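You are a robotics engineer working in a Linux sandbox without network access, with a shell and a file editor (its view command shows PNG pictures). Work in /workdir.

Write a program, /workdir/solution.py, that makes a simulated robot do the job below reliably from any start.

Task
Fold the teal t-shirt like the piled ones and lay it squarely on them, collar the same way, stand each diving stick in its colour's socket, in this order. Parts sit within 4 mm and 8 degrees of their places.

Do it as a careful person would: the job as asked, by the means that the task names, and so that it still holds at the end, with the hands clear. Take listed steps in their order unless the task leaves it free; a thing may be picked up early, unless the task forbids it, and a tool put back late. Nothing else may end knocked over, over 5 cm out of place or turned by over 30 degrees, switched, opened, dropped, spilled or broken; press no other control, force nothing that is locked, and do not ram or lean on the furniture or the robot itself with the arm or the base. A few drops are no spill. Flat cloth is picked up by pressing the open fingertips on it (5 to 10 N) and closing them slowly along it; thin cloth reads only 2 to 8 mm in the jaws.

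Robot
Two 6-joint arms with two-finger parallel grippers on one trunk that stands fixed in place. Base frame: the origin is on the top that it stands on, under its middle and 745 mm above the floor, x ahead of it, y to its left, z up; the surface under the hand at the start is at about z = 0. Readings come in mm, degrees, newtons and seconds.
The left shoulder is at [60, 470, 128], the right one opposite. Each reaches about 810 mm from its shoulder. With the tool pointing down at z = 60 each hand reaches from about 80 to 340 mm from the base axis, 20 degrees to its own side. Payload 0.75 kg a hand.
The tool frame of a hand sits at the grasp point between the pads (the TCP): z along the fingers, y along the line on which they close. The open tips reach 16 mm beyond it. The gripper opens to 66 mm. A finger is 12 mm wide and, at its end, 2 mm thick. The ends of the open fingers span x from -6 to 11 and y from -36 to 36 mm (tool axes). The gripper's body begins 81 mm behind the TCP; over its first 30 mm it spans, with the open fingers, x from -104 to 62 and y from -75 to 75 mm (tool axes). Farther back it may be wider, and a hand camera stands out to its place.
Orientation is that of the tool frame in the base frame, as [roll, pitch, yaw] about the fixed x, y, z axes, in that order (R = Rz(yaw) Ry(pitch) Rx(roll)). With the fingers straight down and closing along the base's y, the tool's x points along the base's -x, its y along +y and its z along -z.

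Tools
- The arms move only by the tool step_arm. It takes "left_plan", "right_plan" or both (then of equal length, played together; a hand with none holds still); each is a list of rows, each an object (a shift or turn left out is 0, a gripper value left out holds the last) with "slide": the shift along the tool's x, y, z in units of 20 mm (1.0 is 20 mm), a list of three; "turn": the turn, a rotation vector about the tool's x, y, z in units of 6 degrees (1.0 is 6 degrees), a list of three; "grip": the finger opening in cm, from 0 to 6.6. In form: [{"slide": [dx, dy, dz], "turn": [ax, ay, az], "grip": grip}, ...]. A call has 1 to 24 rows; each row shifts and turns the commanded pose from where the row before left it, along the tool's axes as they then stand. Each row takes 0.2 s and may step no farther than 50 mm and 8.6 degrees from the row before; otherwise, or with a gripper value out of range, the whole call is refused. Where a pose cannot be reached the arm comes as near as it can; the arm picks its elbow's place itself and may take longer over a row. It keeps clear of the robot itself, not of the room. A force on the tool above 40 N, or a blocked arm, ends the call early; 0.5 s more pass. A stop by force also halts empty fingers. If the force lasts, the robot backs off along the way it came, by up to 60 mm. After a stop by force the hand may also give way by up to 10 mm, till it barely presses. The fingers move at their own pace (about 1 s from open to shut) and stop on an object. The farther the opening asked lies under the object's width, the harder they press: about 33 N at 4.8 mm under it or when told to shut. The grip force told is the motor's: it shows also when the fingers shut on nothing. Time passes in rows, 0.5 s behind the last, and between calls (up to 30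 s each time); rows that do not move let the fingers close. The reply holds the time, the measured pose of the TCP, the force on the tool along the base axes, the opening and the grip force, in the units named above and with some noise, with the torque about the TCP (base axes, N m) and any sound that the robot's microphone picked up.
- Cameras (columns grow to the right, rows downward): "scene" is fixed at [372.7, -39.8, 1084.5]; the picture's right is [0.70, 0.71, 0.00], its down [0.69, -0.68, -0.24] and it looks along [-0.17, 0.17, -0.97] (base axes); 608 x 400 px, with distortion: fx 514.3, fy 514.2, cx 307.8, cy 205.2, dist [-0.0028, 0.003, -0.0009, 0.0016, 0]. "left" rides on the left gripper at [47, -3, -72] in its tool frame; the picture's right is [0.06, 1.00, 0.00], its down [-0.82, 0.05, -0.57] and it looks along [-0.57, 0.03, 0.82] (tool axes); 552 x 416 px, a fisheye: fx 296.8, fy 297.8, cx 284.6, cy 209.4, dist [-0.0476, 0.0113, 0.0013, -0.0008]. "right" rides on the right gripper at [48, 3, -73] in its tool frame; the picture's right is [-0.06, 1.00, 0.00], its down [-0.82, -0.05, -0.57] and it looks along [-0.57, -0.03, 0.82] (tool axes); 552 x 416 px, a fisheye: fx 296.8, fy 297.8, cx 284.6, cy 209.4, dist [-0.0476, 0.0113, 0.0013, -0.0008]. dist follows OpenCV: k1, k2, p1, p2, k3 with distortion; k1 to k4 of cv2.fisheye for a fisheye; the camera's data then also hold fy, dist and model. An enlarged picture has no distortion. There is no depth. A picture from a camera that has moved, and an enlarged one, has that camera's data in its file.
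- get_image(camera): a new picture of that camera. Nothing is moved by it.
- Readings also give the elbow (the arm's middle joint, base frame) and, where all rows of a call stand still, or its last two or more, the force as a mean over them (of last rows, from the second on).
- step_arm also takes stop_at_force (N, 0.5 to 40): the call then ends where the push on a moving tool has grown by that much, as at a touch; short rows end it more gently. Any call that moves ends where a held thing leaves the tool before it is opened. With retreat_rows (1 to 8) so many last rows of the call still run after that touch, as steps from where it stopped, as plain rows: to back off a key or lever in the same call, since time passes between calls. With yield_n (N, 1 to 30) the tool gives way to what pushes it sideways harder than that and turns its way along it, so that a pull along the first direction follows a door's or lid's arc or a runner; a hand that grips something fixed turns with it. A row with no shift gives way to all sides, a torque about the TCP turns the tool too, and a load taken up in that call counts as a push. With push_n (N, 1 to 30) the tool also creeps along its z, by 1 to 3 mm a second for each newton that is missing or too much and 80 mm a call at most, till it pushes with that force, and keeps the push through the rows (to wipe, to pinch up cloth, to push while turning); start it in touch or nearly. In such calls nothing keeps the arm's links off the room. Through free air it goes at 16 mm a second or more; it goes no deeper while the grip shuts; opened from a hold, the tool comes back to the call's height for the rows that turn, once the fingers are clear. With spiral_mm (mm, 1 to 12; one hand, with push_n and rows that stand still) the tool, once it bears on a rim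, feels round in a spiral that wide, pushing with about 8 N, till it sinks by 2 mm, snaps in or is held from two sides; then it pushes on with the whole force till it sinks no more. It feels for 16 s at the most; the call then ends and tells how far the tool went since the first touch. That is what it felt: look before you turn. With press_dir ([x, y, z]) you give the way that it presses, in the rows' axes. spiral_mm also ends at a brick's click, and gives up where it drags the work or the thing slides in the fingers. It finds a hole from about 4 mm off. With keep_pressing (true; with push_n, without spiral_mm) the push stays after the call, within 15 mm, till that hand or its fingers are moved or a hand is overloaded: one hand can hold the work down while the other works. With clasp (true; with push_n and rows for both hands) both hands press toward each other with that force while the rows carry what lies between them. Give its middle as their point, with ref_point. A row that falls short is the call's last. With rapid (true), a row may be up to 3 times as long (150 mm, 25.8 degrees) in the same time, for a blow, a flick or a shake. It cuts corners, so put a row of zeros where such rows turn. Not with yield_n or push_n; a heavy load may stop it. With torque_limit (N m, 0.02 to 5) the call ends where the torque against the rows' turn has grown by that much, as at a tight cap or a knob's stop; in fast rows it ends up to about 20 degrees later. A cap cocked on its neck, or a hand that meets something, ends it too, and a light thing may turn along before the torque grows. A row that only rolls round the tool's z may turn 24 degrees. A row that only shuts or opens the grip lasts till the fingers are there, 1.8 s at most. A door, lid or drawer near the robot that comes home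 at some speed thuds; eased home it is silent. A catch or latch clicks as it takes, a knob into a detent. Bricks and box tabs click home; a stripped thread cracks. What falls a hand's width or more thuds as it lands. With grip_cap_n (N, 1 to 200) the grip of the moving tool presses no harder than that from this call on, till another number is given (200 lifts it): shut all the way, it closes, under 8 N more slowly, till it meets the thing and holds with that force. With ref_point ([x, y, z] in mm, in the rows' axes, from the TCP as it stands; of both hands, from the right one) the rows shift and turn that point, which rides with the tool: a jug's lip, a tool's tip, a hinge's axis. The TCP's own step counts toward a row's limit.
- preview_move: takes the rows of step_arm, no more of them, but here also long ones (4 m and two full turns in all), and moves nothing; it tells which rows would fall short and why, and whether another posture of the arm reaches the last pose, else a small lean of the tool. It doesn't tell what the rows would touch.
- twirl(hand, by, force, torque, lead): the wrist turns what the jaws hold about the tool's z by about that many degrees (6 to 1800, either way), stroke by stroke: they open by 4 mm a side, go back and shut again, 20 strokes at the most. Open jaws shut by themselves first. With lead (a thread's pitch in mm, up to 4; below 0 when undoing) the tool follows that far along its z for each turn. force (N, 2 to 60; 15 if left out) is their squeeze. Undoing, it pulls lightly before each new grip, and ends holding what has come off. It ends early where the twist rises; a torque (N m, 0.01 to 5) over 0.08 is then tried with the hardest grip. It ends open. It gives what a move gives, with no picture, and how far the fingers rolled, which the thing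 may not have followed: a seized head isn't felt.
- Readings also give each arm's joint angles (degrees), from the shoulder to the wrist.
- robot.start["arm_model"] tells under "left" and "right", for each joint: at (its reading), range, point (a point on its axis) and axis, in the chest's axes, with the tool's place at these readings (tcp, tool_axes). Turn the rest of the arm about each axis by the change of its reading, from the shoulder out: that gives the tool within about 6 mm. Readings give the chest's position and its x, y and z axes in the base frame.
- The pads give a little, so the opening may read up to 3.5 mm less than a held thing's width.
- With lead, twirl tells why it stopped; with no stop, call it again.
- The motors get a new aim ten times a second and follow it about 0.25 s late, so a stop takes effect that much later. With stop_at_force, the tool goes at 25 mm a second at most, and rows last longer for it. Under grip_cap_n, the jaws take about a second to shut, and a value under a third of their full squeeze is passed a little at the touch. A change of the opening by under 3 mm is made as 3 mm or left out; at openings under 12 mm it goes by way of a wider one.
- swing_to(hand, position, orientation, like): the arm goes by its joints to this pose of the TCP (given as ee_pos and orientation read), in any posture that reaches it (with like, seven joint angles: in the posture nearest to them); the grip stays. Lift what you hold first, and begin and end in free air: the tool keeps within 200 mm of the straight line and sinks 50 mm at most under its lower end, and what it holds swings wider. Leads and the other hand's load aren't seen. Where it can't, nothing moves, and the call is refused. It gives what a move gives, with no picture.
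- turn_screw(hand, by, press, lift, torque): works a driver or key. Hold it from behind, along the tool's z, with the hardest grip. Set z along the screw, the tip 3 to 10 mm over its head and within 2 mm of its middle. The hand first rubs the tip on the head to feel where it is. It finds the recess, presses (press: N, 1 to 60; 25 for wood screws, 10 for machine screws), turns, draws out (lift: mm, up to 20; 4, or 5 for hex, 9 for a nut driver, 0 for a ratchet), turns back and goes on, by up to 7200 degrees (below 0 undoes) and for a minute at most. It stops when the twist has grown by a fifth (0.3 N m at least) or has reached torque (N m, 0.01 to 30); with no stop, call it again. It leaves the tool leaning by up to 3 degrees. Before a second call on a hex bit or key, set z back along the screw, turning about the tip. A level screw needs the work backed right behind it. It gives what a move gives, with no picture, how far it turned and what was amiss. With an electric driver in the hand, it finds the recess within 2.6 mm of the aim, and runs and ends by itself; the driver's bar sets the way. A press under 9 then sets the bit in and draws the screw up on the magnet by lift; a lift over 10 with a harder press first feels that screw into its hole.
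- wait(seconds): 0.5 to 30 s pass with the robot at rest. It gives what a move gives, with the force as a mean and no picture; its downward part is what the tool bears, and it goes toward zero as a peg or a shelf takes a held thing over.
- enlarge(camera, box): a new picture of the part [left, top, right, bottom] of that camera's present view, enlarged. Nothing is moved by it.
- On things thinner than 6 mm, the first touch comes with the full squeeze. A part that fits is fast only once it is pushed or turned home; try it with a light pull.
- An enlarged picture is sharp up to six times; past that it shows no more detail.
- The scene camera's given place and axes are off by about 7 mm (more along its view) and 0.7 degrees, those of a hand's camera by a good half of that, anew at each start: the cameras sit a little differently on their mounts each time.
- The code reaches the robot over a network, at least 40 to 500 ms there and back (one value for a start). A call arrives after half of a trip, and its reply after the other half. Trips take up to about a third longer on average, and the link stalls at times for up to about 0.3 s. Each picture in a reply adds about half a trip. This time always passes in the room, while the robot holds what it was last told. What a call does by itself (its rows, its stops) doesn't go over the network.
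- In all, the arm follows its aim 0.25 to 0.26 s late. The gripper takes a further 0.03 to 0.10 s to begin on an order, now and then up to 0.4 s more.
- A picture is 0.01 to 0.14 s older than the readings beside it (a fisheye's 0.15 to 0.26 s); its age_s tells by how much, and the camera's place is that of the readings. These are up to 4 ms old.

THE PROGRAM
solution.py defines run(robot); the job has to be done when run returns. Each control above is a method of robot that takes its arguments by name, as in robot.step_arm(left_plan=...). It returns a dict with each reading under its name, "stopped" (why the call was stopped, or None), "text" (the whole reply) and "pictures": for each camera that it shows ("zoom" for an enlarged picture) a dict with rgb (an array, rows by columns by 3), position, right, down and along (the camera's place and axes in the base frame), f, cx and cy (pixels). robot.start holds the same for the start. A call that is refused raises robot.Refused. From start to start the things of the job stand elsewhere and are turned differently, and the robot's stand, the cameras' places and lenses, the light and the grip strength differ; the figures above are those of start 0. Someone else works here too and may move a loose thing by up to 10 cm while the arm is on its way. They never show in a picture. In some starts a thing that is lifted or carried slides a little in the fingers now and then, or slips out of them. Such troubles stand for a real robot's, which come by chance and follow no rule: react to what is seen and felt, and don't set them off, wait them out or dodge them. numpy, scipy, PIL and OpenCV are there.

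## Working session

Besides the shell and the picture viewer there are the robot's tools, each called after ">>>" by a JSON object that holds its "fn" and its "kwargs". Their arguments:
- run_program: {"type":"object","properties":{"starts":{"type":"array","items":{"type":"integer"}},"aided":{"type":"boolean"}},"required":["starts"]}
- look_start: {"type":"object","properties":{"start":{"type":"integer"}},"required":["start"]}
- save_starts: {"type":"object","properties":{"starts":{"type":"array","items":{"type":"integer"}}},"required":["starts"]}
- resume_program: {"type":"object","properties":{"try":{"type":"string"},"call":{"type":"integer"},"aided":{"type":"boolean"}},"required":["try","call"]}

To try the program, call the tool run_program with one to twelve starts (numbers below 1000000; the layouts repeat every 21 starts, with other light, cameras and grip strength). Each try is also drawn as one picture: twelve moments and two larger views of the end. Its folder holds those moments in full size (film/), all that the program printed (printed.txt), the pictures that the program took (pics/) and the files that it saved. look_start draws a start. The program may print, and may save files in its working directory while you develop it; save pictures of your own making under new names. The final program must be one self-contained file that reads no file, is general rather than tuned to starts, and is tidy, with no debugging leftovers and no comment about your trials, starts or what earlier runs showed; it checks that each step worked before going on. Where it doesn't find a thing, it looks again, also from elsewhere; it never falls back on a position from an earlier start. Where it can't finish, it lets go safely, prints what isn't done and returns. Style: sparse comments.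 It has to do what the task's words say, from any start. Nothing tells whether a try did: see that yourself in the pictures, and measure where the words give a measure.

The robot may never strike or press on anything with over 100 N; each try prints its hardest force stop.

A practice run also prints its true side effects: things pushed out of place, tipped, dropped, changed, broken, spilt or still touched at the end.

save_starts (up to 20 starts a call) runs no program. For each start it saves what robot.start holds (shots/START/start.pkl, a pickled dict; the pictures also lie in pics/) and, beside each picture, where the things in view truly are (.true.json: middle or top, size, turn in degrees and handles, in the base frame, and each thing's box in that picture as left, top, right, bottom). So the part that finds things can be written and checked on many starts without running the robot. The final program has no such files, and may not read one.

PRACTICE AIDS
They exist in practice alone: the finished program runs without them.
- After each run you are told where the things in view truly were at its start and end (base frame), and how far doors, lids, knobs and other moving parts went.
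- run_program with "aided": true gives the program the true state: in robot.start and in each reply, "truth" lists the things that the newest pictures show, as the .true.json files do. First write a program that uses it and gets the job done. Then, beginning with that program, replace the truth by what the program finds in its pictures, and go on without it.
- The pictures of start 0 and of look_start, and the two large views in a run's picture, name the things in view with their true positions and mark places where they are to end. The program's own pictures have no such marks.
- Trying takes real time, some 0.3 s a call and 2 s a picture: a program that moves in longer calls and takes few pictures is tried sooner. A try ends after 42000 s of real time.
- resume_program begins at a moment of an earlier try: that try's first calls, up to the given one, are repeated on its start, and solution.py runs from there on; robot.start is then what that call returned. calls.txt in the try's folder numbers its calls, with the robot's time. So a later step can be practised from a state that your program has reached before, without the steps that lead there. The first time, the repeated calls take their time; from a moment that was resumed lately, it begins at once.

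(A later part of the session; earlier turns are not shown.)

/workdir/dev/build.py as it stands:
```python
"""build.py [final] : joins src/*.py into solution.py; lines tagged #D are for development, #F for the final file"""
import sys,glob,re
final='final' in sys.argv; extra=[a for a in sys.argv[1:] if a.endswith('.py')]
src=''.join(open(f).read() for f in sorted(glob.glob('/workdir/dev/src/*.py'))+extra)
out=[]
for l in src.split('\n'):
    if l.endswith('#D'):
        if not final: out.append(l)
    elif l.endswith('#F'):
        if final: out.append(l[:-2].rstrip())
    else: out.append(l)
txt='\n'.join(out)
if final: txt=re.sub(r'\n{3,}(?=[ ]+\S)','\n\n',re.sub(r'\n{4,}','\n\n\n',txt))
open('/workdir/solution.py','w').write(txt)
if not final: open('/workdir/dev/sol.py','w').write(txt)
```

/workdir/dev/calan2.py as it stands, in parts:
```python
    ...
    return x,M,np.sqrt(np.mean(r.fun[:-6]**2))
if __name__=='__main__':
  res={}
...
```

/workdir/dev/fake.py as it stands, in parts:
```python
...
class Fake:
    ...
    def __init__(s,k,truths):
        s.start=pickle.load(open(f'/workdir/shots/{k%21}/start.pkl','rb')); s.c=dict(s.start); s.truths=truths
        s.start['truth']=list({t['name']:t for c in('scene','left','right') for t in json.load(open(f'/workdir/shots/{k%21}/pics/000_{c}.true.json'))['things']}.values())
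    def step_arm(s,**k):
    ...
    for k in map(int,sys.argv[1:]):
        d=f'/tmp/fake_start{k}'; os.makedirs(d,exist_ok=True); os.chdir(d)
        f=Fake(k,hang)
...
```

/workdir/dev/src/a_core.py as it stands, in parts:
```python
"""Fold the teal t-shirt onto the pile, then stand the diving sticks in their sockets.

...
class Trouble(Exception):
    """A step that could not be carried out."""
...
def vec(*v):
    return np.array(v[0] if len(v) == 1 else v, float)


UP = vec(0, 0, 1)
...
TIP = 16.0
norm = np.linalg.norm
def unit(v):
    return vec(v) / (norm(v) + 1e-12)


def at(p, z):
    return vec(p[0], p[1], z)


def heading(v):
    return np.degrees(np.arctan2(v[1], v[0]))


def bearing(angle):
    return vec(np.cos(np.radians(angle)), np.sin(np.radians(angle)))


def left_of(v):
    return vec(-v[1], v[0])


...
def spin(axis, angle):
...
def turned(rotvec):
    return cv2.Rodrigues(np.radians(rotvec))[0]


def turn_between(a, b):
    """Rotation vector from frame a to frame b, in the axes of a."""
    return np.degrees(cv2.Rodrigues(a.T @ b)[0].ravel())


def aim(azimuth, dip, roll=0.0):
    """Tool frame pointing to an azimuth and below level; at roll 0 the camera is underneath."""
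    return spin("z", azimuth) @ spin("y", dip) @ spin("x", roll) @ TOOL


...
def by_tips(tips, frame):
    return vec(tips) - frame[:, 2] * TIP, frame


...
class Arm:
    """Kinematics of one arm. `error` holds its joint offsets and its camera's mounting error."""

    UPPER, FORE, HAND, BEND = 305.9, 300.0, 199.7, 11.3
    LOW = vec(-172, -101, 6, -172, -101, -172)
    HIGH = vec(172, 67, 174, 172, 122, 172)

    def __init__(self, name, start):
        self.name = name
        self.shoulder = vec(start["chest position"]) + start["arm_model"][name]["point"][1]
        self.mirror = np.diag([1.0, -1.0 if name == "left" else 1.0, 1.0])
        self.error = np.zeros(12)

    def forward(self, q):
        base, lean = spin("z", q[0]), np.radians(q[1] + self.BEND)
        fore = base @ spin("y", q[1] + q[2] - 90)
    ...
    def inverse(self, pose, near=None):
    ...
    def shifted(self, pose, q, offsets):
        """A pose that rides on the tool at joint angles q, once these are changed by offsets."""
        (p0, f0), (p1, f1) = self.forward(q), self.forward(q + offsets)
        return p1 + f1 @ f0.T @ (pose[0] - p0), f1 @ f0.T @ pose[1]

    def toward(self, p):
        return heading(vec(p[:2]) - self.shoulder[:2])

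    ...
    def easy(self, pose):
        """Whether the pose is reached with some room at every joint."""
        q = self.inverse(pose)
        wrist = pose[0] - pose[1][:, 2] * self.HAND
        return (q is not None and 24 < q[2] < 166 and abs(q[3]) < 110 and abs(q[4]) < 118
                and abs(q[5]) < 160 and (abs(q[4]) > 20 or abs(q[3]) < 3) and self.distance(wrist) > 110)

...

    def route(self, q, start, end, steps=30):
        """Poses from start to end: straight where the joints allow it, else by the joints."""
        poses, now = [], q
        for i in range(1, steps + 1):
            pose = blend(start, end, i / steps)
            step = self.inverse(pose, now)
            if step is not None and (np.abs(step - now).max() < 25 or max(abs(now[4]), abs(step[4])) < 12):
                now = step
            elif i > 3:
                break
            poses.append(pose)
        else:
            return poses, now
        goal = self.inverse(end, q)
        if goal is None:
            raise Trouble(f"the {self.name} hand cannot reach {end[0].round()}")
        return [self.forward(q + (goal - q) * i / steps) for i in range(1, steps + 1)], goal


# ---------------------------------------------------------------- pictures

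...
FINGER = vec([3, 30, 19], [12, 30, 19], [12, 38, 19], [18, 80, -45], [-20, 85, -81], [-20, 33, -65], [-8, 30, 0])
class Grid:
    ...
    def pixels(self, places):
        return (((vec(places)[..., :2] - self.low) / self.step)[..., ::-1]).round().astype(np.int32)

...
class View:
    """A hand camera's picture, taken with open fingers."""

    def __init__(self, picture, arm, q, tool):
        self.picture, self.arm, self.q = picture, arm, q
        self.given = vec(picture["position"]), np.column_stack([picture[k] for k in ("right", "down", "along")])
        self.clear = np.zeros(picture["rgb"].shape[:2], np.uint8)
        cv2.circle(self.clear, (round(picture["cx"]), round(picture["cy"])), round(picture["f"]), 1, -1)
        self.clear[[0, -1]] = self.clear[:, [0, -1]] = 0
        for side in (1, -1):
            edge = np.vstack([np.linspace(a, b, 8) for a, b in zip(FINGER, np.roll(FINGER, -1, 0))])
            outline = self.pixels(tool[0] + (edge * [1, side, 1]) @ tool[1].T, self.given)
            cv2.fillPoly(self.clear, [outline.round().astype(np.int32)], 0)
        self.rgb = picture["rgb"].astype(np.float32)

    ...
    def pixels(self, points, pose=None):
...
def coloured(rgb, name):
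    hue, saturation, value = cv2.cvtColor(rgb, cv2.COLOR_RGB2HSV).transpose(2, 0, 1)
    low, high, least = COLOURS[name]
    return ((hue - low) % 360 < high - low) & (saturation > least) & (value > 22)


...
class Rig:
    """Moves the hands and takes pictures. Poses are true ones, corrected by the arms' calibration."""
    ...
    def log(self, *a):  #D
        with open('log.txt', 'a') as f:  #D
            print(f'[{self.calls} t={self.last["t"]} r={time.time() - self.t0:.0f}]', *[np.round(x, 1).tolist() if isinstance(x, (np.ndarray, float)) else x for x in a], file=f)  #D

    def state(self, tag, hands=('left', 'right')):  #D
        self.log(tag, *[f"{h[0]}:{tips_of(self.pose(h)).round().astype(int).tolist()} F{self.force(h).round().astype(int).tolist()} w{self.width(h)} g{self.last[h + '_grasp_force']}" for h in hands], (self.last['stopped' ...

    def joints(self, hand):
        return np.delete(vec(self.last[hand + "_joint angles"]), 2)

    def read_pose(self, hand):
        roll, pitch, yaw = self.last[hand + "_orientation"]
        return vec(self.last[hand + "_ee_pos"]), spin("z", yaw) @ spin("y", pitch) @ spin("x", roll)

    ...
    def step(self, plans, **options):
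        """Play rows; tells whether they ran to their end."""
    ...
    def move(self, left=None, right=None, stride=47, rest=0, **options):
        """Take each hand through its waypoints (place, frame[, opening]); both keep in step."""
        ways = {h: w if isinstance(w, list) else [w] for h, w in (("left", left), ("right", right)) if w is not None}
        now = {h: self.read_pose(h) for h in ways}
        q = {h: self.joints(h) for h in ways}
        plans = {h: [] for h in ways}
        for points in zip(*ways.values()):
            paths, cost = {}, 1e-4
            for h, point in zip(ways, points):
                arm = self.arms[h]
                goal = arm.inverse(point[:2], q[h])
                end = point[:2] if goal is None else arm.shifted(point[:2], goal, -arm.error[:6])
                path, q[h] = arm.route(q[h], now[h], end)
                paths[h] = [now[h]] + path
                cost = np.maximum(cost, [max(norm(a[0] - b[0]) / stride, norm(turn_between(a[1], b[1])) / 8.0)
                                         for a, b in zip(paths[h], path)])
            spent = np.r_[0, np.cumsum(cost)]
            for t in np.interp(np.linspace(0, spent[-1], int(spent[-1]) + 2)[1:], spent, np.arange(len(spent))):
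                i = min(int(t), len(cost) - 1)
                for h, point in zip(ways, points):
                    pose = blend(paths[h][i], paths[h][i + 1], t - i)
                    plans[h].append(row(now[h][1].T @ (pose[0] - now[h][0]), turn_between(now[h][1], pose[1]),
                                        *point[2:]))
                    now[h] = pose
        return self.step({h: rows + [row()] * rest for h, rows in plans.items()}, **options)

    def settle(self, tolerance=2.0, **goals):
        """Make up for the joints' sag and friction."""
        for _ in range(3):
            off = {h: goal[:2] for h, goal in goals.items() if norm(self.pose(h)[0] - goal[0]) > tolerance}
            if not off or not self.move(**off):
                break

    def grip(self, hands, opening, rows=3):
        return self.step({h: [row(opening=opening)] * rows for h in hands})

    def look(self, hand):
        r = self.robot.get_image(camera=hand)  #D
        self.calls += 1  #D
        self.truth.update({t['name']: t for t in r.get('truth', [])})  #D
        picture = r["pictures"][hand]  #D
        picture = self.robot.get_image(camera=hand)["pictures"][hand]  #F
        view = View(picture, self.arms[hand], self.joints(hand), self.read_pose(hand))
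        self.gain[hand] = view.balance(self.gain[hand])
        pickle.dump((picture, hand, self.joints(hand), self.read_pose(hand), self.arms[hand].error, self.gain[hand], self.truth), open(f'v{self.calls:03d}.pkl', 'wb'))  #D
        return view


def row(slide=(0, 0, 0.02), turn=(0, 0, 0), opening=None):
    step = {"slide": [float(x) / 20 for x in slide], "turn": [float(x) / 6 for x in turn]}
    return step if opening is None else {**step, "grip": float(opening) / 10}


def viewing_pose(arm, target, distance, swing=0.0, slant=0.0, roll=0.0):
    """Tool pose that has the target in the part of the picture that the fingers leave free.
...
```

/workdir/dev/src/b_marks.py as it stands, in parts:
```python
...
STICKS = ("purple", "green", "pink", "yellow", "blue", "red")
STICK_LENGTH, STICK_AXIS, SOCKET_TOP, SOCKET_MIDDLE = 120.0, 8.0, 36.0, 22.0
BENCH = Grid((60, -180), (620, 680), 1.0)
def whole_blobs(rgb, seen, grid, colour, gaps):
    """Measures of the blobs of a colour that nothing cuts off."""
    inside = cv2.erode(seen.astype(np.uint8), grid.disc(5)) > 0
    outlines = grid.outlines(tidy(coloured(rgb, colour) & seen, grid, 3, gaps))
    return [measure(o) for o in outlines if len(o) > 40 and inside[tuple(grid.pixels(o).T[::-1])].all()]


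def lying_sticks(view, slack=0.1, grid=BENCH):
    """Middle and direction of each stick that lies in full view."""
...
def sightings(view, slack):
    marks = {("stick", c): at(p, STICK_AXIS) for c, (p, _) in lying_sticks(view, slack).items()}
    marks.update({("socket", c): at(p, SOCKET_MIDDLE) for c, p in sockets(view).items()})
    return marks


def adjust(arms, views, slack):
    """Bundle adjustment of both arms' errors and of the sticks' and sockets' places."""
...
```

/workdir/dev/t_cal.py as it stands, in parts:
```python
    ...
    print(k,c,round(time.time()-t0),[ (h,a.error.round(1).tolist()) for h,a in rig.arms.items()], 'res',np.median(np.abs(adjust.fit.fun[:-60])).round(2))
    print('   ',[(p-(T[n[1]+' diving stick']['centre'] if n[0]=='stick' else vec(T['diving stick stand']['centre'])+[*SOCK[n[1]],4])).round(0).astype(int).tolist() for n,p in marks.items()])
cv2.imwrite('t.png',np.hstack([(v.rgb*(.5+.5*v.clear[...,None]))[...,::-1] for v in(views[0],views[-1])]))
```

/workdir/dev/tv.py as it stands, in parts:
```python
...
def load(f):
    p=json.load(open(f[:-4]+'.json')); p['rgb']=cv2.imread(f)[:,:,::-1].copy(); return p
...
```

View /workdir/dev/t.png

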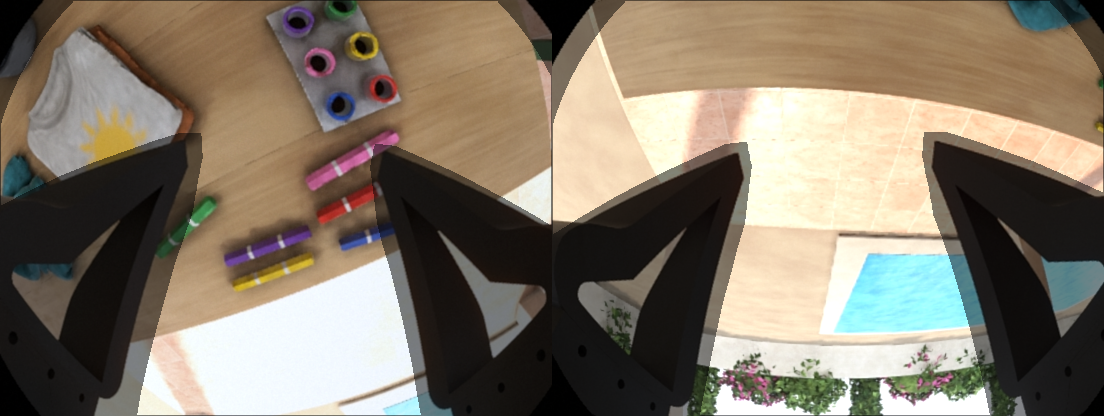

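```bash
cd /workdir/dev; cat >> src/b_marks.py <<'EOF'


def park(rig, hand):
    arm = rig.arms[hand]
    place = arm.shoulder * [1, 1, 0] + vec(170, 130 * np.sign(arm.shoulder[1]), 280)
    return place, aim(arm.toward(place), 90), 66


def look_at(rig, hand, target, distance, swing=0.0, slant=0.0, roll=0.0, lowest=150):
    """Picture of a target, from as near the asked viewpoint as the arm gets; None if there is none."""
    arm = rig.arms[hand]
    for more, farther in sorted(itertools.product(range(0, 45, 5), range(-90, 200, 30)),
                                key=lambda o: o[0] + abs(o[1]) / 4):
        pose = viewing_pose(arm, target, distance + farther, swing, slant + more, roll)
        if pose[0][2] > lowest and arm.easy(pose):
            rig.move(**{hand: (*pose, 66)}, rest=1)
            return rig.look(hand)
    return None


def calibrate(rig):
    """The joints read some degrees off: find by how much from pictures taken in different postures."""
    rig.move(right=park(rig, "right"))
    views, marks = [], {}
    for spot in ((380, 320, 0), (400, 120, 0), (300, 480, 0), (300, 200, 0)):
        views.append(look_at(rig, "left", spot, 380, slant=10))
        marks.update(sightings(views[-1], 0.15))
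        if len(marks) >= 10:
            break
    if len(marks) < 3:
        raise Trouble("the diving sticks and their stand were not found")
    middle = at(np.mean(list(marks.values()), 0), 10)
    for viewpoint in ((330, 0, 10, -70), (300, -60, 35, -20), (250, 0, 40, 0), (300, 60, 35, 20),
                      (330, 0, 10, 70), (330, 0, 0, 140)):
        views.append(look_at(rig, "left", middle, *viewpoint))
    rig.move(left=park(rig, "left"))
    for viewpoint in ((700, 0, 55, 0), (480, -20, 50, -40), (420, 0, 40, 0), (360, 0, 50, 0), (480, 20, 50, 40),
                      (430, 0, 45, 90), (600, 0, 50, 60)):
        views.append(look_at(rig, "right", middle, *viewpoint))
    views = [view for view in views if view is not None]
    for slack in (0.2, 0.08):
        marks, counts = adjust(rig.arms, views, slack)
    rig.log('calibrated', counts, *[a.error for a in rig.arms.values()], 'res', np.median(np.abs(adjust.fit.fun[:-60])))  #D
    if rig.truth:  #D
        SOCK = {'purple': (-50, -25), 'green': (-50, 25), 'pink': (0, -25), 'yellow': (0, 25), 'blue': (50, -25), 'red': (50, 25)}  #D
        rig.log('  mark errors', [(p - (rig.truth[n[1] + ' diving stick']['centre'] if n[0] == 'stick' else vec(rig.truth['diving stick stand']['centre']) + [*SOCK[n[1]], 4])).round(0).astype(int).tolist() for n, p in marks.items()])  #D
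    return marks
EOF
cat > src/e_sticks.py <<'EOF'


# ---------------------------------------------------------------- standing the sticks

GRIP_FROM_MIDDLE, STICK_OPENING = 42.0, 36.0


def column(p, top, radius):
    return [vec(*(p[:2] + radius * bearing(a)), z) for z in np.arange(top, 0, -18) for a in range(0, 360, 60)]


def clearance(pose, points, opening):
    """Least distance of the points from the gripper's body and fingers."""
    x, y, z = ((points - pose[0]) @ pose[1]).T
    y, back = np.abs(y), np.clip(-z + TIP, 0, 97) / 97
    body = np.maximum.reduce([-104 - x, x - 62, y - 75, z + 81, -260 - z])
    camera = np.maximum.reduce([np.abs(x - 47) - 18, y - 20, np.abs(z + 76) - 16])
    fingers = np.maximum.reduce([np.abs(x - 2) - 9 - 16 * back, y - opening / 2 - 3 - 40 * back,
                                 opening / 2 - 8 - y, z - TIP, -81 - z])
    return min(body.min(), camera.min(), fingers.min() + 8)


class StickJob:
    """What is known of the sticks and their sockets, and the steps to stand them."""

    def __init__(self, rig, marks, pile):
        self.rig, self.arm, self.pile = rig, rig.arms["left"], pile
        self.holes = {c: p[:2] for (kind, c), p in marks.items() if kind == "socket"}
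        self.lying = {c: (p[:2], vec(0, 1)) for (kind, c), p in marks.items() if kind == "stick"}
        self.standing = set()

    def obstacles(self, but):
        points = column(self.arm.shoulder, 130, 75) + column(vec(0, 0), 500, 25)
        for colour, p in self.holes.items():
            points += column(p, SOCKET_TOP, 15) + (column(p, STICK_LENGTH + 4, 9) if colour in self.standing else [])
        for colour, (p, along) in self.lying.items():
            points += [at(p + along * s + left_of(along) * w, z) for s in range(-60, 61, 12)
                       for w, z in ((-9, 8), (0, 16), (9, 8)) if colour != but]
        if self.pile is not None:
            points += [at(self.pile.place(s, w), PILE_TOP + 35) for s in np.linspace(0, 229, 9)
                       for w in np.linspace(-95, 95, 7)]
        return vec(points)

    def note(self, view):
        """Take in what a picture shows; the stand is rigid, so its sockets move together."""
        lying = lying_sticks(view)
        self.lying.update({c: s for c, s in lying.items() if c not in self.standing})
        seen = {c: p for c, p in empty_sockets(view).items() if c not in self.standing}
        both = [c for c in seen if c in self.holes]
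        if both:
            old, new = (vec([complex(*d[c]).real for c in both]) + 1j * vec([d[c][1] for c in both])
                        for d in (self.holes, seen))
            twist = np.angle(np.vdot(old - old.mean(), new - new.mean())) if len(both) > 1 else 0.0
            for colour, p in self.holes.items():
                q = (complex(*p) - old.mean()) * np.exp(1j * twist) + new.mean()
                self.holes[colour] = vec(q.real, q.imag)
        self.holes.update(seen)
        return lying, seen

    def find(self, colour):
        """Look at a lying stick from above, searching the table if it is not where it was."""
        spots = [self.lying[colour][0]] if colour in self.lying else []
        for spot in spots + [(400, 330), (420, 130), (280, 480), (400, -30), (200, 250)]:
            for roll in (0, 50):
                view = look_at(self.rig, "left", at(spot, STICK_AXIS), 270, roll=roll, lowest=170)
                if view is not None and colour in self.note(view)[0]:
                    if norm(self.lying[colour][0] - spot) < 70 or roll:
                        return True
                    spot = self.lying[colour][0]
                elif not spots or spot is not spots[0]:
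                    break
        return False

    def upright(self, colour, held, foot, height, points):
        """Best clearance and pose that stand the held stick over its socket."""
        best = (-np.inf, None)
        for azimuth in range(-180, 180, 10):
            frame = spin("z", azimuth) @ held
            low, high = ((at(self.holes[colour], z) - frame @ foot, frame) for z in (4, height))
            if self.arm.easy(low) and self.arm.easy(high):
                q = self.arm.inverse(low)
                score = min(clearance(low, points, STICK_OPENING), 20) - np.abs(q[[3, 5]]).sum() / 60
                best = max(best, (score, frame), key=lambda b: b[0])
        return best

    def plan(self, colour):
        """Grasp near one end with the fingers leaning along the stick, so that they lean when it stands too."""
        middle, along = self.lying[colour]
        points, options = self.obstacles(colour), []
        for top, dip in itertools.product((along, -along), (45, 55, 65)):
            pose = by_tips(at(middle + top * (GRIP_FROM_MIDDLE - 5), 5), aim(heading(-top), dip))
            if self.arm.easy(pose) and self.arm.easy((pose[0] + UP * 120, pose[1])):
                foot = pose[1].T @ (at(middle - top * STICK_LENGTH / 2, STICK_AXIS) - pose[0])
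                score, _ = self.upright(colour, aim(0, dip + 90), foot, 150, points)
                options.append((min(score, clearance(pose, points, STICK_OPENING)) - (dip - 45) / 5, top, pose))
        self.rig.log('plan', colour, [round(o[0]) if np.isfinite(o[0]) else None for o in options])  #D
        if not options or not np.isfinite(max(o[0] for o in options)):
            raise Trouble(f"the {colour} stick is out of reach")
        return max(options, key=lambda o: o[0])[1:]

    def pick(self, colour):
        """Returns the tool's frame with the stick upright, and the stick's foot in the tool's axes."""
        rig = self.rig
        top, (p, frame) = self.plan(colour)
        rig.move(left=[(at(p, 170), frame, STICK_OPENING), (p + UP * 28, frame)])
        rig.settle(left=(p + UP * 22, frame))
        rig.state('over', ['left'])  #D
        down = (frame.T @ -UP).tolist()
        rig.step({"left": [row()] * 8}, push_n=2, press_dir=down)
        rig.state('touch', ['left'])  #D
        rig.grip(["left"], 0, 5)
        rig.state('shut', ['left'])  #D
        p, frame = rig.pose("left")
        level = unit(np.cross(frame[:, 1], UP))
        axis = level * np.sign(level[:2] @ top)
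        foot = frame.T @ (at(self.lying[colour][0] - top * STICK_LENGTH / 2, STICK_AXIS + 1) - p) * [1, 0, 1]
        held = np.vstack([np.cross(frame[:, 1], axis), frame[:, 1], axis]) @ frame
        if not 10 < rig.width("left") < 24:
            rig.grip(["left"], STICK_OPENING)
            held = None
        rig.move(left=(at(p, 170), frame))
        return held, foot

    def insert(self, colour, held, foot):
        rig = self.rig
        frame = self.upright(colour, held, foot, 150, self.obstacles(colour))[1]
        if frame is None:
            return False
        over = lambda z, shift=(0, 0): (at(self.holes[colour] + shift, z) - frame @ foot, frame)
        here = rig.pose("left")
        rig.move(left=[(at(here[0], 230), here[1]), over(150)], rest=1)
        for _ in range(3):
            rig.state('high', ['left'])  #D
            if rig.width("left") < 10:
                return False
            self.note(rig.look("left"))
            rig.move(left=[over(150), over(SOCKET_TOP + 16)])
            rig.settle(1.2, left=over(SOCKET_TOP + 10))
            rig.log('hover', rig.pose('left')[0] - over(SOCKET_TOP + 10)[0], turn_between(frame, rig.pose('left')[1]), rig.truth.get(colour + ' diving stick'))  #D
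            rig.look("left")  #D
            rig.log('   true', rig.truth.get(colour + ' diving stick'), self.holes[colour])  #D
            rig.step({"left": [row((0, 0, 0))] * 12}, push_n=6, spiral_mm=7, press_dir=(frame.T @ -UP).tolist())
            p, now = rig.pose("left")
            rig.log('pushed', p + now @ foot, rig.last['text'][:300].replace('\n', ' '), rig.last['text'][-300:].replace('\n', ' '))  #D
            if (p + now @ foot)[2] < 14:
                rig.grip(["left"], STICK_OPENING)
                rig.move(left=[(p - now[:, 2] * 40 + UP * 10, now), (at(p - now[:, 2] * 50, 200), now)])
                return True
            rig.move(left=over(150), rest=1)
        return False

    def run(self):
        rig = self.rig
        for colour in ("pink", "yellow", "green", "purple", "red", "blue"):
            if self.find(colour):
                held, foot = self.pick(colour)
                if held is not None and self.insert(colour, held, foot):
                    self.standing.add(colour)
                    self.lying.pop(colour)


def empty_sockets(view):
    """Sockets that show as rings round a dark bore."""
    rgb, seen = view.top(BENCH, SOCKET_MIDDLE + 2)
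    found = {}
    for colour in STICKS:
        mask = coloured(rgb, colour)
        for middle, _, length, width, area in whole_blobs(rgb, seen, BENCH, colour, 9):
            bore = norm(BENCH.xy - middle, axis=2) < 9
            if 25 < width < 37 and length < 48 and mask[bore].mean() < 0.7:
                found[colour] = middle
    return found
EOF
python - <<'EOF'
import re
s=open('/workdir/dev/src/a_core.py').read()
s=s.replace('''    """A hand camera's picture, taken with open fingers."""

    def __init__(self, picture, arm, q, tool):''','''    """A hand camera's picture, with the fingers masked out."""

    def __init__(self, picture, arm, q, tool, opening=66):''')
s=s.replace("self.pixels(tool[0] + (edge * [1, side, 1]) @ tool[1].T, self.given)","self.pixels(tool[0] + (edge * [1, side, 1]) @ tool[1].T, self.given)")
s=s.replace('''        for side in (1, -1):
            edge = np.vstack([np.linspace(a, b, 8) for a, b in zip(FINGER, np.roll(FINGER, -1, 0))])
''','''        edge = np.vstack([np.linspace(a, b, 8) for a, b in zip(FINGER, np.roll(FINGER, -1, 0))])
        edge[:, 1] -= (66 - opening) / 2
        for side in (1, -1):
''')
s=s.replace("View(picture, self.arms[hand], self.joints(hand), self.read_pose(hand))","View(picture, self.arms[hand], self.joints(hand), self.read_pose(hand), self.width(hand))")
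s=s.replace("self.gain[hand], self.truth), open","self.gain[hand], self.truth, self.width(hand)), open")
open('/workdir/dev/src/a_core.py','w').write(s)
EOF
cat > x_sticks.py <<'EOF'


PILE_TOP = 42.0
def run(robot):
    rig = Rig(robot)
    marks = calibrate(rig)
    rig.move(right=park(rig, 'right'))
    class P:
        t = rig.truth['folded white t-shirt']; u = bearing(t['yaw'] - 90)
        def place(s, a, w): return vec(s.t['centre'][:2]) + s.u * (a - 114) + left_of(s.u) * w
    StickJob(rig, marks, P()).run()
    look_at(rig, 'left', (300, 330, 30), 380, slant=30)
    for n, t in rig.truth.items(): rig.log(n, t['centre'], t.get('tilt'), t.get('yaw'))
EOF
python build.py x_sticks.py
cat > fake2.py <<'EOF'
"""kinematic dry run with a crude renderer (sticks, sockets, pile, optional cloth polygon)"""
import sys,os,pickle,json,importlib; sys.path.insert(0,'/workdir/dev')
import sol; from sol import *
from scipy.spatial.transform import Rotation as Rot
SOCK={'purple':(-50,-25),'green':(-50,25),'pink':(0,-25),'yellow':(0,25),'blue':(50,-25),'red':(50,25)}
RGB={'pink':(200,100,145),'red':(150,35,30),'yellow':(200,160,30),'green':(50,115,60),'blue':(45,70,140),'purple':(95,55,135),'teal':(45,100,110)}
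class Fake:
    class Refused(Exception): pass
    def __init__(s,k):
        s.start=pickle.load(open(f'/workdir/shots/{k%21}/start.pkl','rb')); s.c=dict(s.start); s.arms={h:Arm(h,s.start) for h in('left','right')}
        s.T={t['name']:t for c in('scene','left','right') for t in json.load(open(f'/workdir/shots/{k%21}/pics/000_{c}.true.json'))['things']}
        s.start['truth']=list(s.T.values()); s.cloth=None; s.rel={}; s.held=0
        for h in s.arms:
            p=s.start['pictures'][h]; P,R=s.pose(h); s.rel[h]=(R.T@(vec(p['position'])-P),R.T@np.column_stack([p[k] for k in('right','down','along')]))
    def pose(s,h): return vec(s.c[h+'_ee_pos']),Rot.from_euler('xyz',s.c[h+'_orientation'],degrees=True).as_matrix()
    def step_arm(s,**k):
        c=s.c=dict(s.c); c['stopped']=None
        for h,arm in s.arms.items():
            rows=k.get(h+'_plan')
            if not rows: continue
            assert len(rows)<=24
            p,R=s.pose(h); q=np.delete(c[h+'_joint angles'],2); m=3 if k.get('rapid') else 1
            for r in rows:
                d=vec(r.get('slide',[0,0,0]))*20; w=vec(r.get('turn',[0,0,0]))*6
                assert norm(d)<=50*m and norm(w)<=8.6*m,(d,w)
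                p=p+R@d; R=R@turned(w); e=arm.inverse((p,R),q)
                if e is None: print('  no ik',h,p.round())
                else:
                    if np.abs(e-q).max()>45: print('  jump',h,q.round(),e.round())
                    q=e
                low=min((p+R@vec(x,y,z))[2] for x,y,z in[(-104,75,-81),(-104,-75,-81),(62,75,-81),(62,-75,-81),(0,0,16)])
                if low<-1: print('  low',h,p.round(),round(low))
                if 'grip' in r: c[h+'_width']=max(3 if s.cloth is not None else 16,r['grip']*10)
            if 'push_n' in k: p=p-UP*(42 if 'spiral_mm' in k else max(0,min(40,(p+R[:,2]*16)[2]-3)))
            c[h+'_ee_pos']=p.tolist(); c[h+'_orientation']=Rot.from_matrix(R).as_euler('xyz',degrees=True).tolist(); c[h+'_joint angles']=np.insert(q,2,0).tolist(); n=len(rows)
        c['t']=round(c['t']+.7+.2*n,1); return c
    def wait(s,seconds): return s.c
    def get_image(s,camera):
        p=dict(s.start['pictures'][camera]); P,R=s.pose(camera); p['position']=P+R@s.rel[camera][0]; F=R@s.rel[camera][1]
        for i,k in enumerate(('right','down','along')): p[k]=F[:,i]
        im=np.zeros((416,552,3),np.uint8); im[:]=(155,125,90); p['rgb']=im; v=View(p,s.arms[camera],np.zeros(6),(P,R)); a=np.radians(np.arange(0,360,30))
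        def solid(X,col,hull=True):
            u=v.pixels(X,v.given); u=cv2.convexHull(u.astype(np.float32)) if hull else u; cv2.fillPoly(im,[(u*16).astype(np.int32)],col,cv2.LINE_AA,4)
        dense=lambda Q:np.vstack([np.linspace(x,y,8) for x,y in zip(Q,np.roll(Q,-1,0))])
        solid(dense(vec([[565,-900,0],[565,900,0],[1500,900,0],[1500,-900,0]])),(250,225,200),False)
        t=s.T['folded white t-shirt']; u=at(bearing(t['yaw']-90),0); n=vec(-u[1],u[0],0); C=at(t['centre'],42)
        solid(dense(vec([C+u*x+n*y for x,y in[(-90,-94),(-114,-45),(-100,0),(-114,45),(-90,94),(114,94),(114,-94)]])),(160,158,155),False); solid([C+u*45+vec(np.cos(x),np.sin(x),0)*42 for x in a],(190,148,55))
        if s.cloth is not None: solid(dense(vec([at(x,4) for x in s.cloth(s)])),RGB['teal'],False)
        S=vec(s.T['diving stick stand']['centre'])
        for c in SOCK:
            C=vec(s.T[c+' diving stick']['centre']); solid(np.vstack([C+[0,e,0]+np.outer(np.cos(a),[9,0,0])+np.outer(np.sin(a),[0,0,8]) for e in(-60,60)]),RGB[c])
            ring=lambda r,z:np.column_stack([S[0]+SOCK[c][0]+r*np.cos(a),S[1]+SOCK[c][1]+r*np.sin(a),0*a+z])
            solid(np.vstack([ring(15,8),ring(15,36)]),RGB[c]); solid(ring(10,36),(15,15,15))
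        return {'pictures':{camera:p},'truth':s.start['truth']}
if __name__=='__main__':
    for k in map(int,sys.argv[1:]):
        d=f'/tmp/fake_start{k}'; os.system(f'rm -rf {d}'); os.makedirs(d); os.chdir(d); f=Fake(k)
        if hasattr(sol,'FAKE_CLOTH'): f.cloth=sol.FAKE_CLOTH
        try: sol.run(f); print(k,'ok',f.c['t'])
        except Exception as e:
            import traceback; print(k,'FAIL',[(x.name,x.lineno) for x in traceback.extract_tb(e.__traceback__)][1:],repr(e))
EOF
time python fake2.py 3 0 12; cut -c1-200 /tmp/fake_start3/log.txt | grep -E "calib|mark|plan"
```

```text
3 ok 211.6
0 FAIL [('run', 705), ('run', 679), ('insert', 653), ('move', 344), ('route', 172)] Trouble('the left hand cannot reach [370. 187. 230.]')
12 FAIL [('run', 705), ('run', 679), ('insert', 653), ('move', 344), ('route', 172)] Trouble('the left hand cannot reach [526.  96. 230.]')
[35 t=47.3 r=13] calibrated {'left': 63, 'right': 46} [-0.1, 0.4, -0.0, -0.1, -0.1, 0.1, 0.6, -0.3, -0.2, -0.0, -0.1, -0.1] [-0.1, 0.1, -0.1, 0.1, 0.0, -0.2, -0.4, -0.5, -0.4, -0.1, -0.0, -0.0] res 0.
[35 t=47.3 r=13]   mark errors [[1, 0, 0], [1, 1, 1], [1, 0, 0], [0, 0, 0], [1, 1, 1], [1, 1, 1], [0, 2, 0], [1, 1, 0], [0, 1, 0], [1, 3, 0], [0, 1, 0], [1, 1, 0]]
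[38 t=53.1 r=13] plan pink [-26, -22, -4, 12, 12, 11]
[53 t=79.1 r=14] plan yellow [2, 14, 15]
[68 t=104.9 r=15] plan green [-2, 11, 8]
[83 t=130.3 r=16] plan purple [-16, -18, -6]
[98 t=156.7 r=17] plan red [11, 11, 11, 19, 17, 15]
[113 t=182.5 r=18] plan blue [4, -1, 12, 4, -1]
real	0m46.280s
user	1m10.318s
sys	0m2.645s
```

```bash
cd /workdir/dev; python - <<'EOF'
s=open('src/a_core.py').read()
s=s.replace('''    def route(self, q, start''','''    def nearest(self, pose, near):
        """The pose itself or, out of reach, one that leans and shifts as little as it must; and its joints."""
        out = at(bearing(self.toward(pose[0])), 0)
        for lean, shift in self.LEEWAY:
            option = pose[0] + out * shift, turned(np.cross(UP, out) * lean) @ pose[1]
            q = self.inverse(option, near)
            if q is not None:
                return option, q
        raise Trouble(f"the {self.name} hand cannot reach {pose[0].round()}")

    def route(self, q, start''')
s=s.replace('''    HIGH = vec(172, 67, 174, 172, 122, 172)
''','''    HIGH = vec(172, 67, 174, 172, 122, 172)
    LEEWAY = sorted(itertools.product(range(-60, 61, 4), range(-80, 81, 10)), key=lambda o: abs(o[0]) + abs(o[1]))
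''')
s=s.replace('''        goal = self.inverse(end, q)
        if goal is None:
            raise Trouble(f"the {self.name} hand cannot reach {end[0].round()}")
''','''        goal = self.nearest(end, q)[1]
''')
s=s.replace('''                goal = arm.inverse(point[:2], q[h])
                end = point[:2] if goal is None else arm.shifted(point[:2], goal, -arm.error[:6])
                path, q[h] = arm.route(q[h], now[h], end)
''','''                end, goal = arm.nearest(point[:2], q[h])
                if norm(end[0] - point[0]) + norm(turn_between(end[1], point[1])) > 1: self.log('   nudged', h, point[0], end[0], norm(turn_between(end[1], point[1])))  #D
                path, q[h] = arm.route(q[h], now[h], arm.shifted(end, goal, -arm.error[:6]))
''')
open('src/a_core.py','w').write(s)
EOF
python build.py x_sticks.py; time python fake2.py 0 12 17 20 6; grep -hE "plan|nudg" /tmp/fake_start{0,12,17,20,6}/log.txt | cut -c1-150
```

```text
0 ok 215.3
12 ok 206.7
17 ok 210.4
20 ok 219.7
6 ok 209.7
[38 t=53.5 r=12] plan pink [19, 17, 15, 12, 17, 15]
[53 t=80.5 r=13] plan yellow [14, 17, 15]
[69 t=108.8 r=14] plan green [17, 15, 13, -9, -10, 2]
[74 t=119.9 r=14]    nudged left [370.3, 187.5, 230.0] [370.3, 187.5, 230.0] 12.0
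[84 t=136.2 r=14] plan purple [16, 2, 0]
[99 t=161.6 r=15] plan red [19, 17, 15, 18, 17, 15]
[114 t=186.8 r=16] plan blue [17, 3, -2, 17, 3, -2]
[36 t=51.2 r=12] plan pink [9, 15, 19, 17, 15]
[51 t=77.2 r=13] plan yellow [-1, 9, 15]
[56 t=86.3 r=13]    nudged left [525.6, 96.0, 230.0] [525.6, 96.0, 230.0] 8.0
[66 t=103.2 r=14] plan green [8, 16, 14]
[81 t=127.4 r=14] plan purple [13, 16, 14]
[96 t=152.2 r=15] plan red [16, 16, 14, 14]
[111 t=177.8 r=16] plan blue [11, 3, -2]
[35 t=50.1 r=12] plan pink [11, 12, 11, 13, 12, 11]
[50 t=75.9 r=13] plan yellow [19, 17, 15, -2, 8, 15]
[55 t=86.8 r=13]    nudged left [470.1, 258.9, 230.0] [470.1, 258.9, 230.0] 8.0
[65 t=102.9 r=14] plan green [0, None, -1, 0, None]
[70 t=114.2 r=14]    nudged left [319.3, 151.9, 230.0] [319.3, 151.9, 230.0] 8.0
[80 t=130.9 r=15] plan purple [19, None, None, -16, None, None]
[96 t=160.4 r=16] plan red [16, 15, 14, 19, 17, 14]
[111 t=185.4 r=17] plan blue [19, 17, 12, 19, 17, 12]
[35 t=50.3 r=16] plan pink [15, 14, 14, -7, -7, -7]
[50 t=77.7 r=17] plan yellow [14, 14, 13, -2, 9, 15]
[66 t=107.2 r=17] plan green [0, -1, None, 8, 0, None]
[82 t=136.7 r=18] plan purple [0, None, None, 15, None, None]
[87 t=147.6 r=18]    nudged left [422.3, 242.5, 230.0] [422.3, 242.5, 230.0] 4.0
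[98 t=166.2 r=19] plan red [19, 17, 14, 19, 17, 14]
[113 t=191.8 r=20] plan blue [19, 1, -1, 19, 1, -1]
[36 t=50.8 r=12] plan pink [-24, -4, 11, 19, 17, 15]
[51 t=76.8 r=13] plan yellow [13, 13, 12]
[66 t=102.4 r=13] plan green [1, 13, 12]
[81 t=128.4 r=14] plan purple [0, 11, 13]
[96 t=155.0 r=15] plan red [16, 16, 14]
[111 t=180.6 r=16] plan blue [11, 1, -2]
real	1m29.666s
user	2m18.758s
sys	0m4.453s
```

>>> {"fn": "run_program", "kwargs": {"starts": [3,0,12,17,20,27], "aided": true}}

```text
start 3: the program ran to its end; ended at 170 s after 86 calls; force stops 0; side effects: none; picture: runs/011_start3/film.png
truly, at the start (base frame, mm): teal t-shirt middle [328.0, -341.0, 26.0], its own corners (two of the hem, then the upper outer ends) [[309.0, -339.0, 1.0], [357.0, -386.0, 1.0], [387.0, -416.0, 5.0], [245.0, -287.0, 1.0]], the middle of its top edge [358.0, -452.0, 1.0], 24% lying open; red diving stick middle [411.0, 279.0, 8.0], turned -27.0 degrees; yellow diving stick middle [471.0, 65.0, 8.0], turned 140.0 degrees; green diving stick middle [375.0, 121.0, 8.0], turned -15.0 degrees; blue diving stick middle [468.0, 267.0, 8.0], turned 17.0 degrees; pink diving stick middle [369.0, 260.0, 8.0], turned 32.0 degrees; purple diving stick middle [383.0, -14.0, 8.0], turned -175.0 degrees; folded white t-shirt middle [212.0, 83.0, 31.0], turned 94.0 degrees; diving stick stand middle [245.0, 285.0, 18.0], turned -180.0 degrees; folded orange t-shirt middle [210.0, 89.0, 10.0], turned 92.0 degrees
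truly, at the end (base frame, mm): teal t-shirt middle [328.0, -341.0, 26.0], its own corners (two of the hem, then the upper outer ends) [[309.0, -339.0, 1.0], [357.0, -386.0, 1.0], [387.0, -416.0, 5.0], [245.0, -287.0, 1.0]], the middle of its top edge [358.0, -452.0, 1.0], 24% lying open; red diving stick middle [412.0, 279.0, 8.0], turned 76.0 degrees; yellow diving stick middle [471.0, 65.0, 8.0], turned -151.0 degrees; green diving stick middle [377.0, 121.0, 8.0], turned 177.0 degrees; blue diving stick middle [472.0, 267.0, 8.0], turned 9.0 degrees; pink diving stick middle [370.0, 321.0, 8.0], turned -176.0 degrees; purple diving stick middle [384.0, -14.0, 8.0], turned -148.0 degrees; diving stick stand middle [245.0, 285.0, 18.0], turned -180.0 degrees; folded white t-shirt middle [212.0, 83.0, 31.0], turned 94.0 degrees; folded orange t-shirt middle [210.0, 89.0, 10.0], turned 92.0 degrees

start 0: the program ran to its end; ended at 184 s after 89 calls; force stops 0; side effects: none; picture: runs/011_start0/film.png
truly, at the start (base frame, mm): teal t-shirt middle [369.0, -128.0, 26.0], its own corners (two of the hem, then the upper outer ends) [[351.0, -121.0, 1.0], [385.0, -179.0, 1.0], [407.0, -215.0, 5.0], [302.0, -55.0, 1.0]], the middle of its top edge [370.0, -243.0, 1.0], 24% lying open; red diving stick middle [469.0, 410.0, 8.0], turned -30.0 degrees; yellow diving stick middle [521.0, 219.0, 8.0], turned 127.0 degrees; green diving stick middle [369.0, 235.0, 8.0], turned -38.0 degrees; blue diving stick middle [520.0, 443.0, 8.0], turned 0.0 degrees; pink diving stick middle [411.0, 403.0, 8.0], turned 88.0 degrees; purple diving stick middle [445.0, 158.0, 8.0], turned 153.0 degrees; folded white t-shirt middle [172.0, 189.0,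 31.0], turned 79.0 degrees; diving stick stand middle [295.0, 435.0, 18.0], turned -180.0 degrees; folded orange t-shirt middle [175.0, 201.0, 10.0], turned 76.0 degrees
truly, at the end (base frame, mm): teal t-shirt middle [369.0, -128.0, 26.0], its own corners (two of the hem, then the upper outer ends) [[351.0, -121.0, 1.0], [385.0, -179.0, 1.0], [407.0, -215.0, 5.0], [302.0, -55.0, 1.0]], the middle of its top edge [370.0, -243.0, 1.0], 24% lying open; red diving stick middle [469.0, 410.0, 8.0], turned -163.0 degrees; yellow diving stick middle [519.0, 219.0, 8.0], turned 172.0 degrees; green diving stick middle [376.0, 231.0, 8.0], turned 158.0 degrees; blue diving stick middle [520.0, 443.0, 8.0], turned -44.0 degrees; pink diving stick middle [411.0, 402.0, 8.0], turned -11.0 degrees; purple diving stick middle [446.0, 158.0, 8.0], turned 166.0 degrees; diving stick stand middle [295.0, 435.0, 18.0], turned -180.0 degrees; folded white t-shirt middle [172.0, 189.0, 31.0], turned 79.0 degrees; folded orange t-shirt middle [175.0, 201.0, 10.0], turned 76.0 degrees

start 12: the program ran to its end; ended at 207 s after 92 calls; force stops 0; side effects: none; picture: runs/011_start12/film.png
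truly, at the start (base frame, mm): teal t-shirt middle [291.0, -342.0, 26.0], its own corners (two of the hem, then the upper outer ends) [[273.0, -337.0, 1.0], [311.0, -392.0, 1.0], [335.0, -426.0, 5.0], [219.0, -274.0, 1.0]], the middle of its top edge [300.0, -457.0, 1.0], 24% lying open; red diving stick middle [468.0, 210.0, 8.0], turned -30.0 degrees; yellow diving stick middle [526.0, 53.0, 8.0], turned 124.0 degrees; green diving stick middle [397.0, 31.0, 8.0], turned 4.0 degrees; blue diving stick middle [517.0, 226.0, 8.0], turned 7.0 degrees; pink diving stick middle [416.0, 226.0, 8.0], turned 46.0 degrees; purple diving stick middle [468.0, -7.0, 8.0], turned 161.0 degrees; diving stick stand middle [295.0, 235.0, 18.0], turned -180.0 degrees; folded white t-shirt middle [207.0, -74.0, 31.0], turned 109.0 degrees; folded orange t-shirt middle [204.0, -69.0, 10.0], turned 107.0 degrees
truly, at the end (base frame, mm): teal t-shirt middle [291.0, -342.0, 26.0], its own corners (two of the hem, then the upper outer ends) [[273.0, -337.0, 1.0], [311.0, -392.0, 1.0], [335.0, -426.0, 5.0], [219.0, -274.0, 1.0]], the middle of its top edge [300.0, -457.0, 1.0], 24% lying open; red diving stick middle [470.0, 209.0, 8.0], turned 1.0 degrees; yellow diving stick middle [527.0, 52.0, 8.0], turned 56.0 degrees; green diving stick middle [396.0, 33.0, 8.0], turned 44.0 degrees; blue diving stick middle [518.0, 226.0, 8.0], turned -1.0 degrees; pink diving stick middle [418.0, 226.0, 8.0], turned 7.0 degrees; purple diving stick middle [244.0, 211.0, 66.0], turned -153.0 degrees; diving stick stand middle [293.0, 237.0, 18.0], turned -178.0 degrees

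start 17: the program ran to its end; ended at 192 s after 91 calls; force stops 0; side effects: none; picture: runs/011_start17/film.png
truly, at the start (base frame, mm): teal t-shirt middle [298.0, -63.0, 26.0], its own corners (two of the hem, then the upper outer ends) [[280.0, -67.0, 1.0], [339.0, -98.0, 1.0], [377.0, -117.0, 5.0], [203.0, -36.0, 1.0]], the middle of its top edge [360.0, -161.0, 1.0], 24% lying open; red diving stick middle [419.0, 460.0, 8.0], turned -30.0 degrees; yellow diving stick middle [469.0, 306.0, 8.0], turned 138.0 degrees; green diving stick middle [318.0, 198.0, 8.0], turned -23.0 degrees; blue diving stick middle [467.0, 455.0, 8.0], turned 3.0 degrees; pink diving stick middle [377.0, 456.0, 8.0], turned 90.0 degrees; purple diving stick middle [313.0, 336.0, 8.0], turned 144.0 degrees; diving stick stand middle [245.0, 485.0, 18.0], turned -180.0 degrees; folded white t-shirt middle [93.0, 193.0, 31.0], turned 97.0 degrees; folded orange t-shirt middle [91.0, 197.0, 10.0], turned 94.0 degrees
truly, at the end (base frame, mm): teal t-shirt middle [298.0, -63.0, 26.0], its own corners (two of the hem, then the upper outer ends) [[280.0, -67.0, 1.0], [339.0, -98.0, 1.0], [377.0, -117.0, 5.0], [203.0, -36.0, 1.0]], the middle of its top edge [360.0, -161.0, 1.0], 24% lying open; red diving stick middle [421.0, 460.0, 8.0], turned 0.0 degrees; yellow diving stick middle [469.0, 306.0, 8.0], turned 166.0 degrees; green diving stick middle [319.0, 197.0, 8.0], turned 171.0 degrees; blue diving stick middle [469.0, 454.0, 8.0], turned -4.0 degrees; pink diving stick middle [378.0, 456.0, 8.0], turned -3.0 degrees; purple diving stick middle [315.0, 335.0, 8.0], turned 160.0 degrees; diving stick stand middle [245.0, 485.0, 18.0], turned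 -180.0 degrees; folded white t-shirt middle [93.0, 193.0, 31.0], turned 97.0 degrees; folded orange t-shirt middle [91.0, 197.0, 10.0], turned 94.0 degrees

start 20: the program ran to its end; ended at 164 s after 85 calls; force stops 0; side effects: none; picture: runs/011_start20/film.png
truly, at the start (base frame, mm): teal t-shirt middle [271.0, -137.0, 26.0], its own corners (two of the hem, then the upper outer ends) [[252.0, -133.0, 1.0], [294.0, -185.0, 1.0], [320.0, -218.0, 5.0], [195.0, -73.0, 1.0]], the middle of its top edge [287.0, -251.0, 1.0], 24% lying open; red diving stick middle [411.0, 460.0, 8.0], turned -29.0 degrees; yellow diving stick middle [467.0, 304.0, 8.0], turned 138.0 degrees; green diving stick middle [357.0, 251.0, 8.0], turned -5.0 degrees; blue diving stick middle [479.0, 491.0, 8.0], turned 9.0 degrees; pink diving stick middle [365.0, 435.0, 8.0], turned 37.0 degrees; purple diving stick middle [421.0, 290.0, 8.0], turned 169.0 degrees; folded white t-shirt middle [188.0, 233.0, 31.0], turned 97.0 degrees; diving stick stand middle [245.0, 485.0, 18.0], turned -180.0 degrees; folded orange t-shirt middle [186.0, 238.0, 10.0], turned 94.0 degrees
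truly, at the end (base frame, mm): teal t-shirt middle [271.0, -137.0, 26.0], its own corners (two of the hem, then the upper outer ends) [[252.0, -133.0, 1.0], [294.0, -185.0, 1.0], [320.0, -218.0, 5.0], [195.0, -73.0, 1.0]], the middle of its top edge [287.0, -251.0, 1.0], 24% lying open; red diving stick middle [414.0, 460.0, 8.0], turned -3.0 degrees; yellow diving stick middle [467.0, 304.0, 8.0], turned 138.0 degrees; green diving stick middle [361.0, 251.0, 8.0], turned -171.0 degrees; blue diving stick middle [480.0, 491.0, 8.0], turned 0.0 degrees; pink diving stick middle [365.0, 435.0, 8.0], turned 37.0 degrees; purple diving stick middle [423.0, 290.0, 8.0], turned -177.0 degrees; diving stick stand middle [245.0, 485.0, 18.0], turned -180.0 degrees; folded white t-shirt middle [188.0, 233.0, 31.0], turned 97.0 degrees; folded orange t-shirt middle [186.0, 238.0, 10.0], turned 94.0 degrees

start 27: the program ran to its end; ended at 325 s after 128 calls; force stops 0; side effects: none; picture: runs/011_start27/film.png
truly, at the start (base frame, mm): teal t-shirt middle [335.0, -319.0, 26.0], its own corners (two of the hem, then the upper outer ends) [[317.0, -326.0, 1.0], [382.0, -344.0, 1.0], [423.0, -354.0, 5.0], [236.0, -312.0, 1.0]], the middle of its top edge [415.0, -401.0, 1.0], 24% lying open; red diving stick middle [471.0, 201.0, 8.0], turned -35.0 degrees; yellow diving stick middle [513.0, 23.0, 8.0], turned 112.0 degrees; green diving stick middle [427.0, 41.0, 8.0], turned -12.0 degrees; blue diving stick middle [520.0, 256.0, 8.0], turned 16.0 degrees; pink diving stick middle [405.0, 262.0, 8.0], turned 26.0 degrees; purple diving stick middle [470.0, 60.0, 8.0], turned 162.0 degrees; folded white t-shirt middle [226.0, 37.0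, 31.0], turned 75.0 degrees; diving stick stand middle [295.0, 235.0, 18.0], turned -180.0 degrees; folded orange t-shirt middle [230.0, 46.0, 10.0], turned 72.0 degrees
truly, at the end (base frame, mm): teal t-shirt middle [335.0, -319.0, 26.0], its own corners (two of the hem, then the upper outer ends) [[317.0, -326.0, 1.0], [382.0, -344.0, 1.0], [423.0, -354.0, 5.0], [236.0, -312.0, 1.0]], the middle of its top edge [415.0, -401.0, 1.0], 24% lying open; red diving stick middle [325.0, 270.0, 80.0], turned -84.0 degrees; yellow diving stick middle [292.0, 264.0, 66.0], turned -115.0 degrees; green diving stick middle [241.0, 262.0, 66.0], turned -99.0 degrees; blue diving stick middle [519.0, 256.0, 8.0], turned 0.0 degrees; pink diving stick middle [404.0, 262.0, 8.0], turned -97.0 degrees; purple diving stick middle [243.0, 212.0, 66.0], turned -10.0 degrees; diving stick stand middle [293.0, 239.0, 18.0], turned -178.0 degrees; folded white t-shirt middle [226.0, 37.0, 31.0], turned 75.0 degrees; folded orange t-shirt middle [230.0, 46.0, 10.0], turned 72.0 degrees
```

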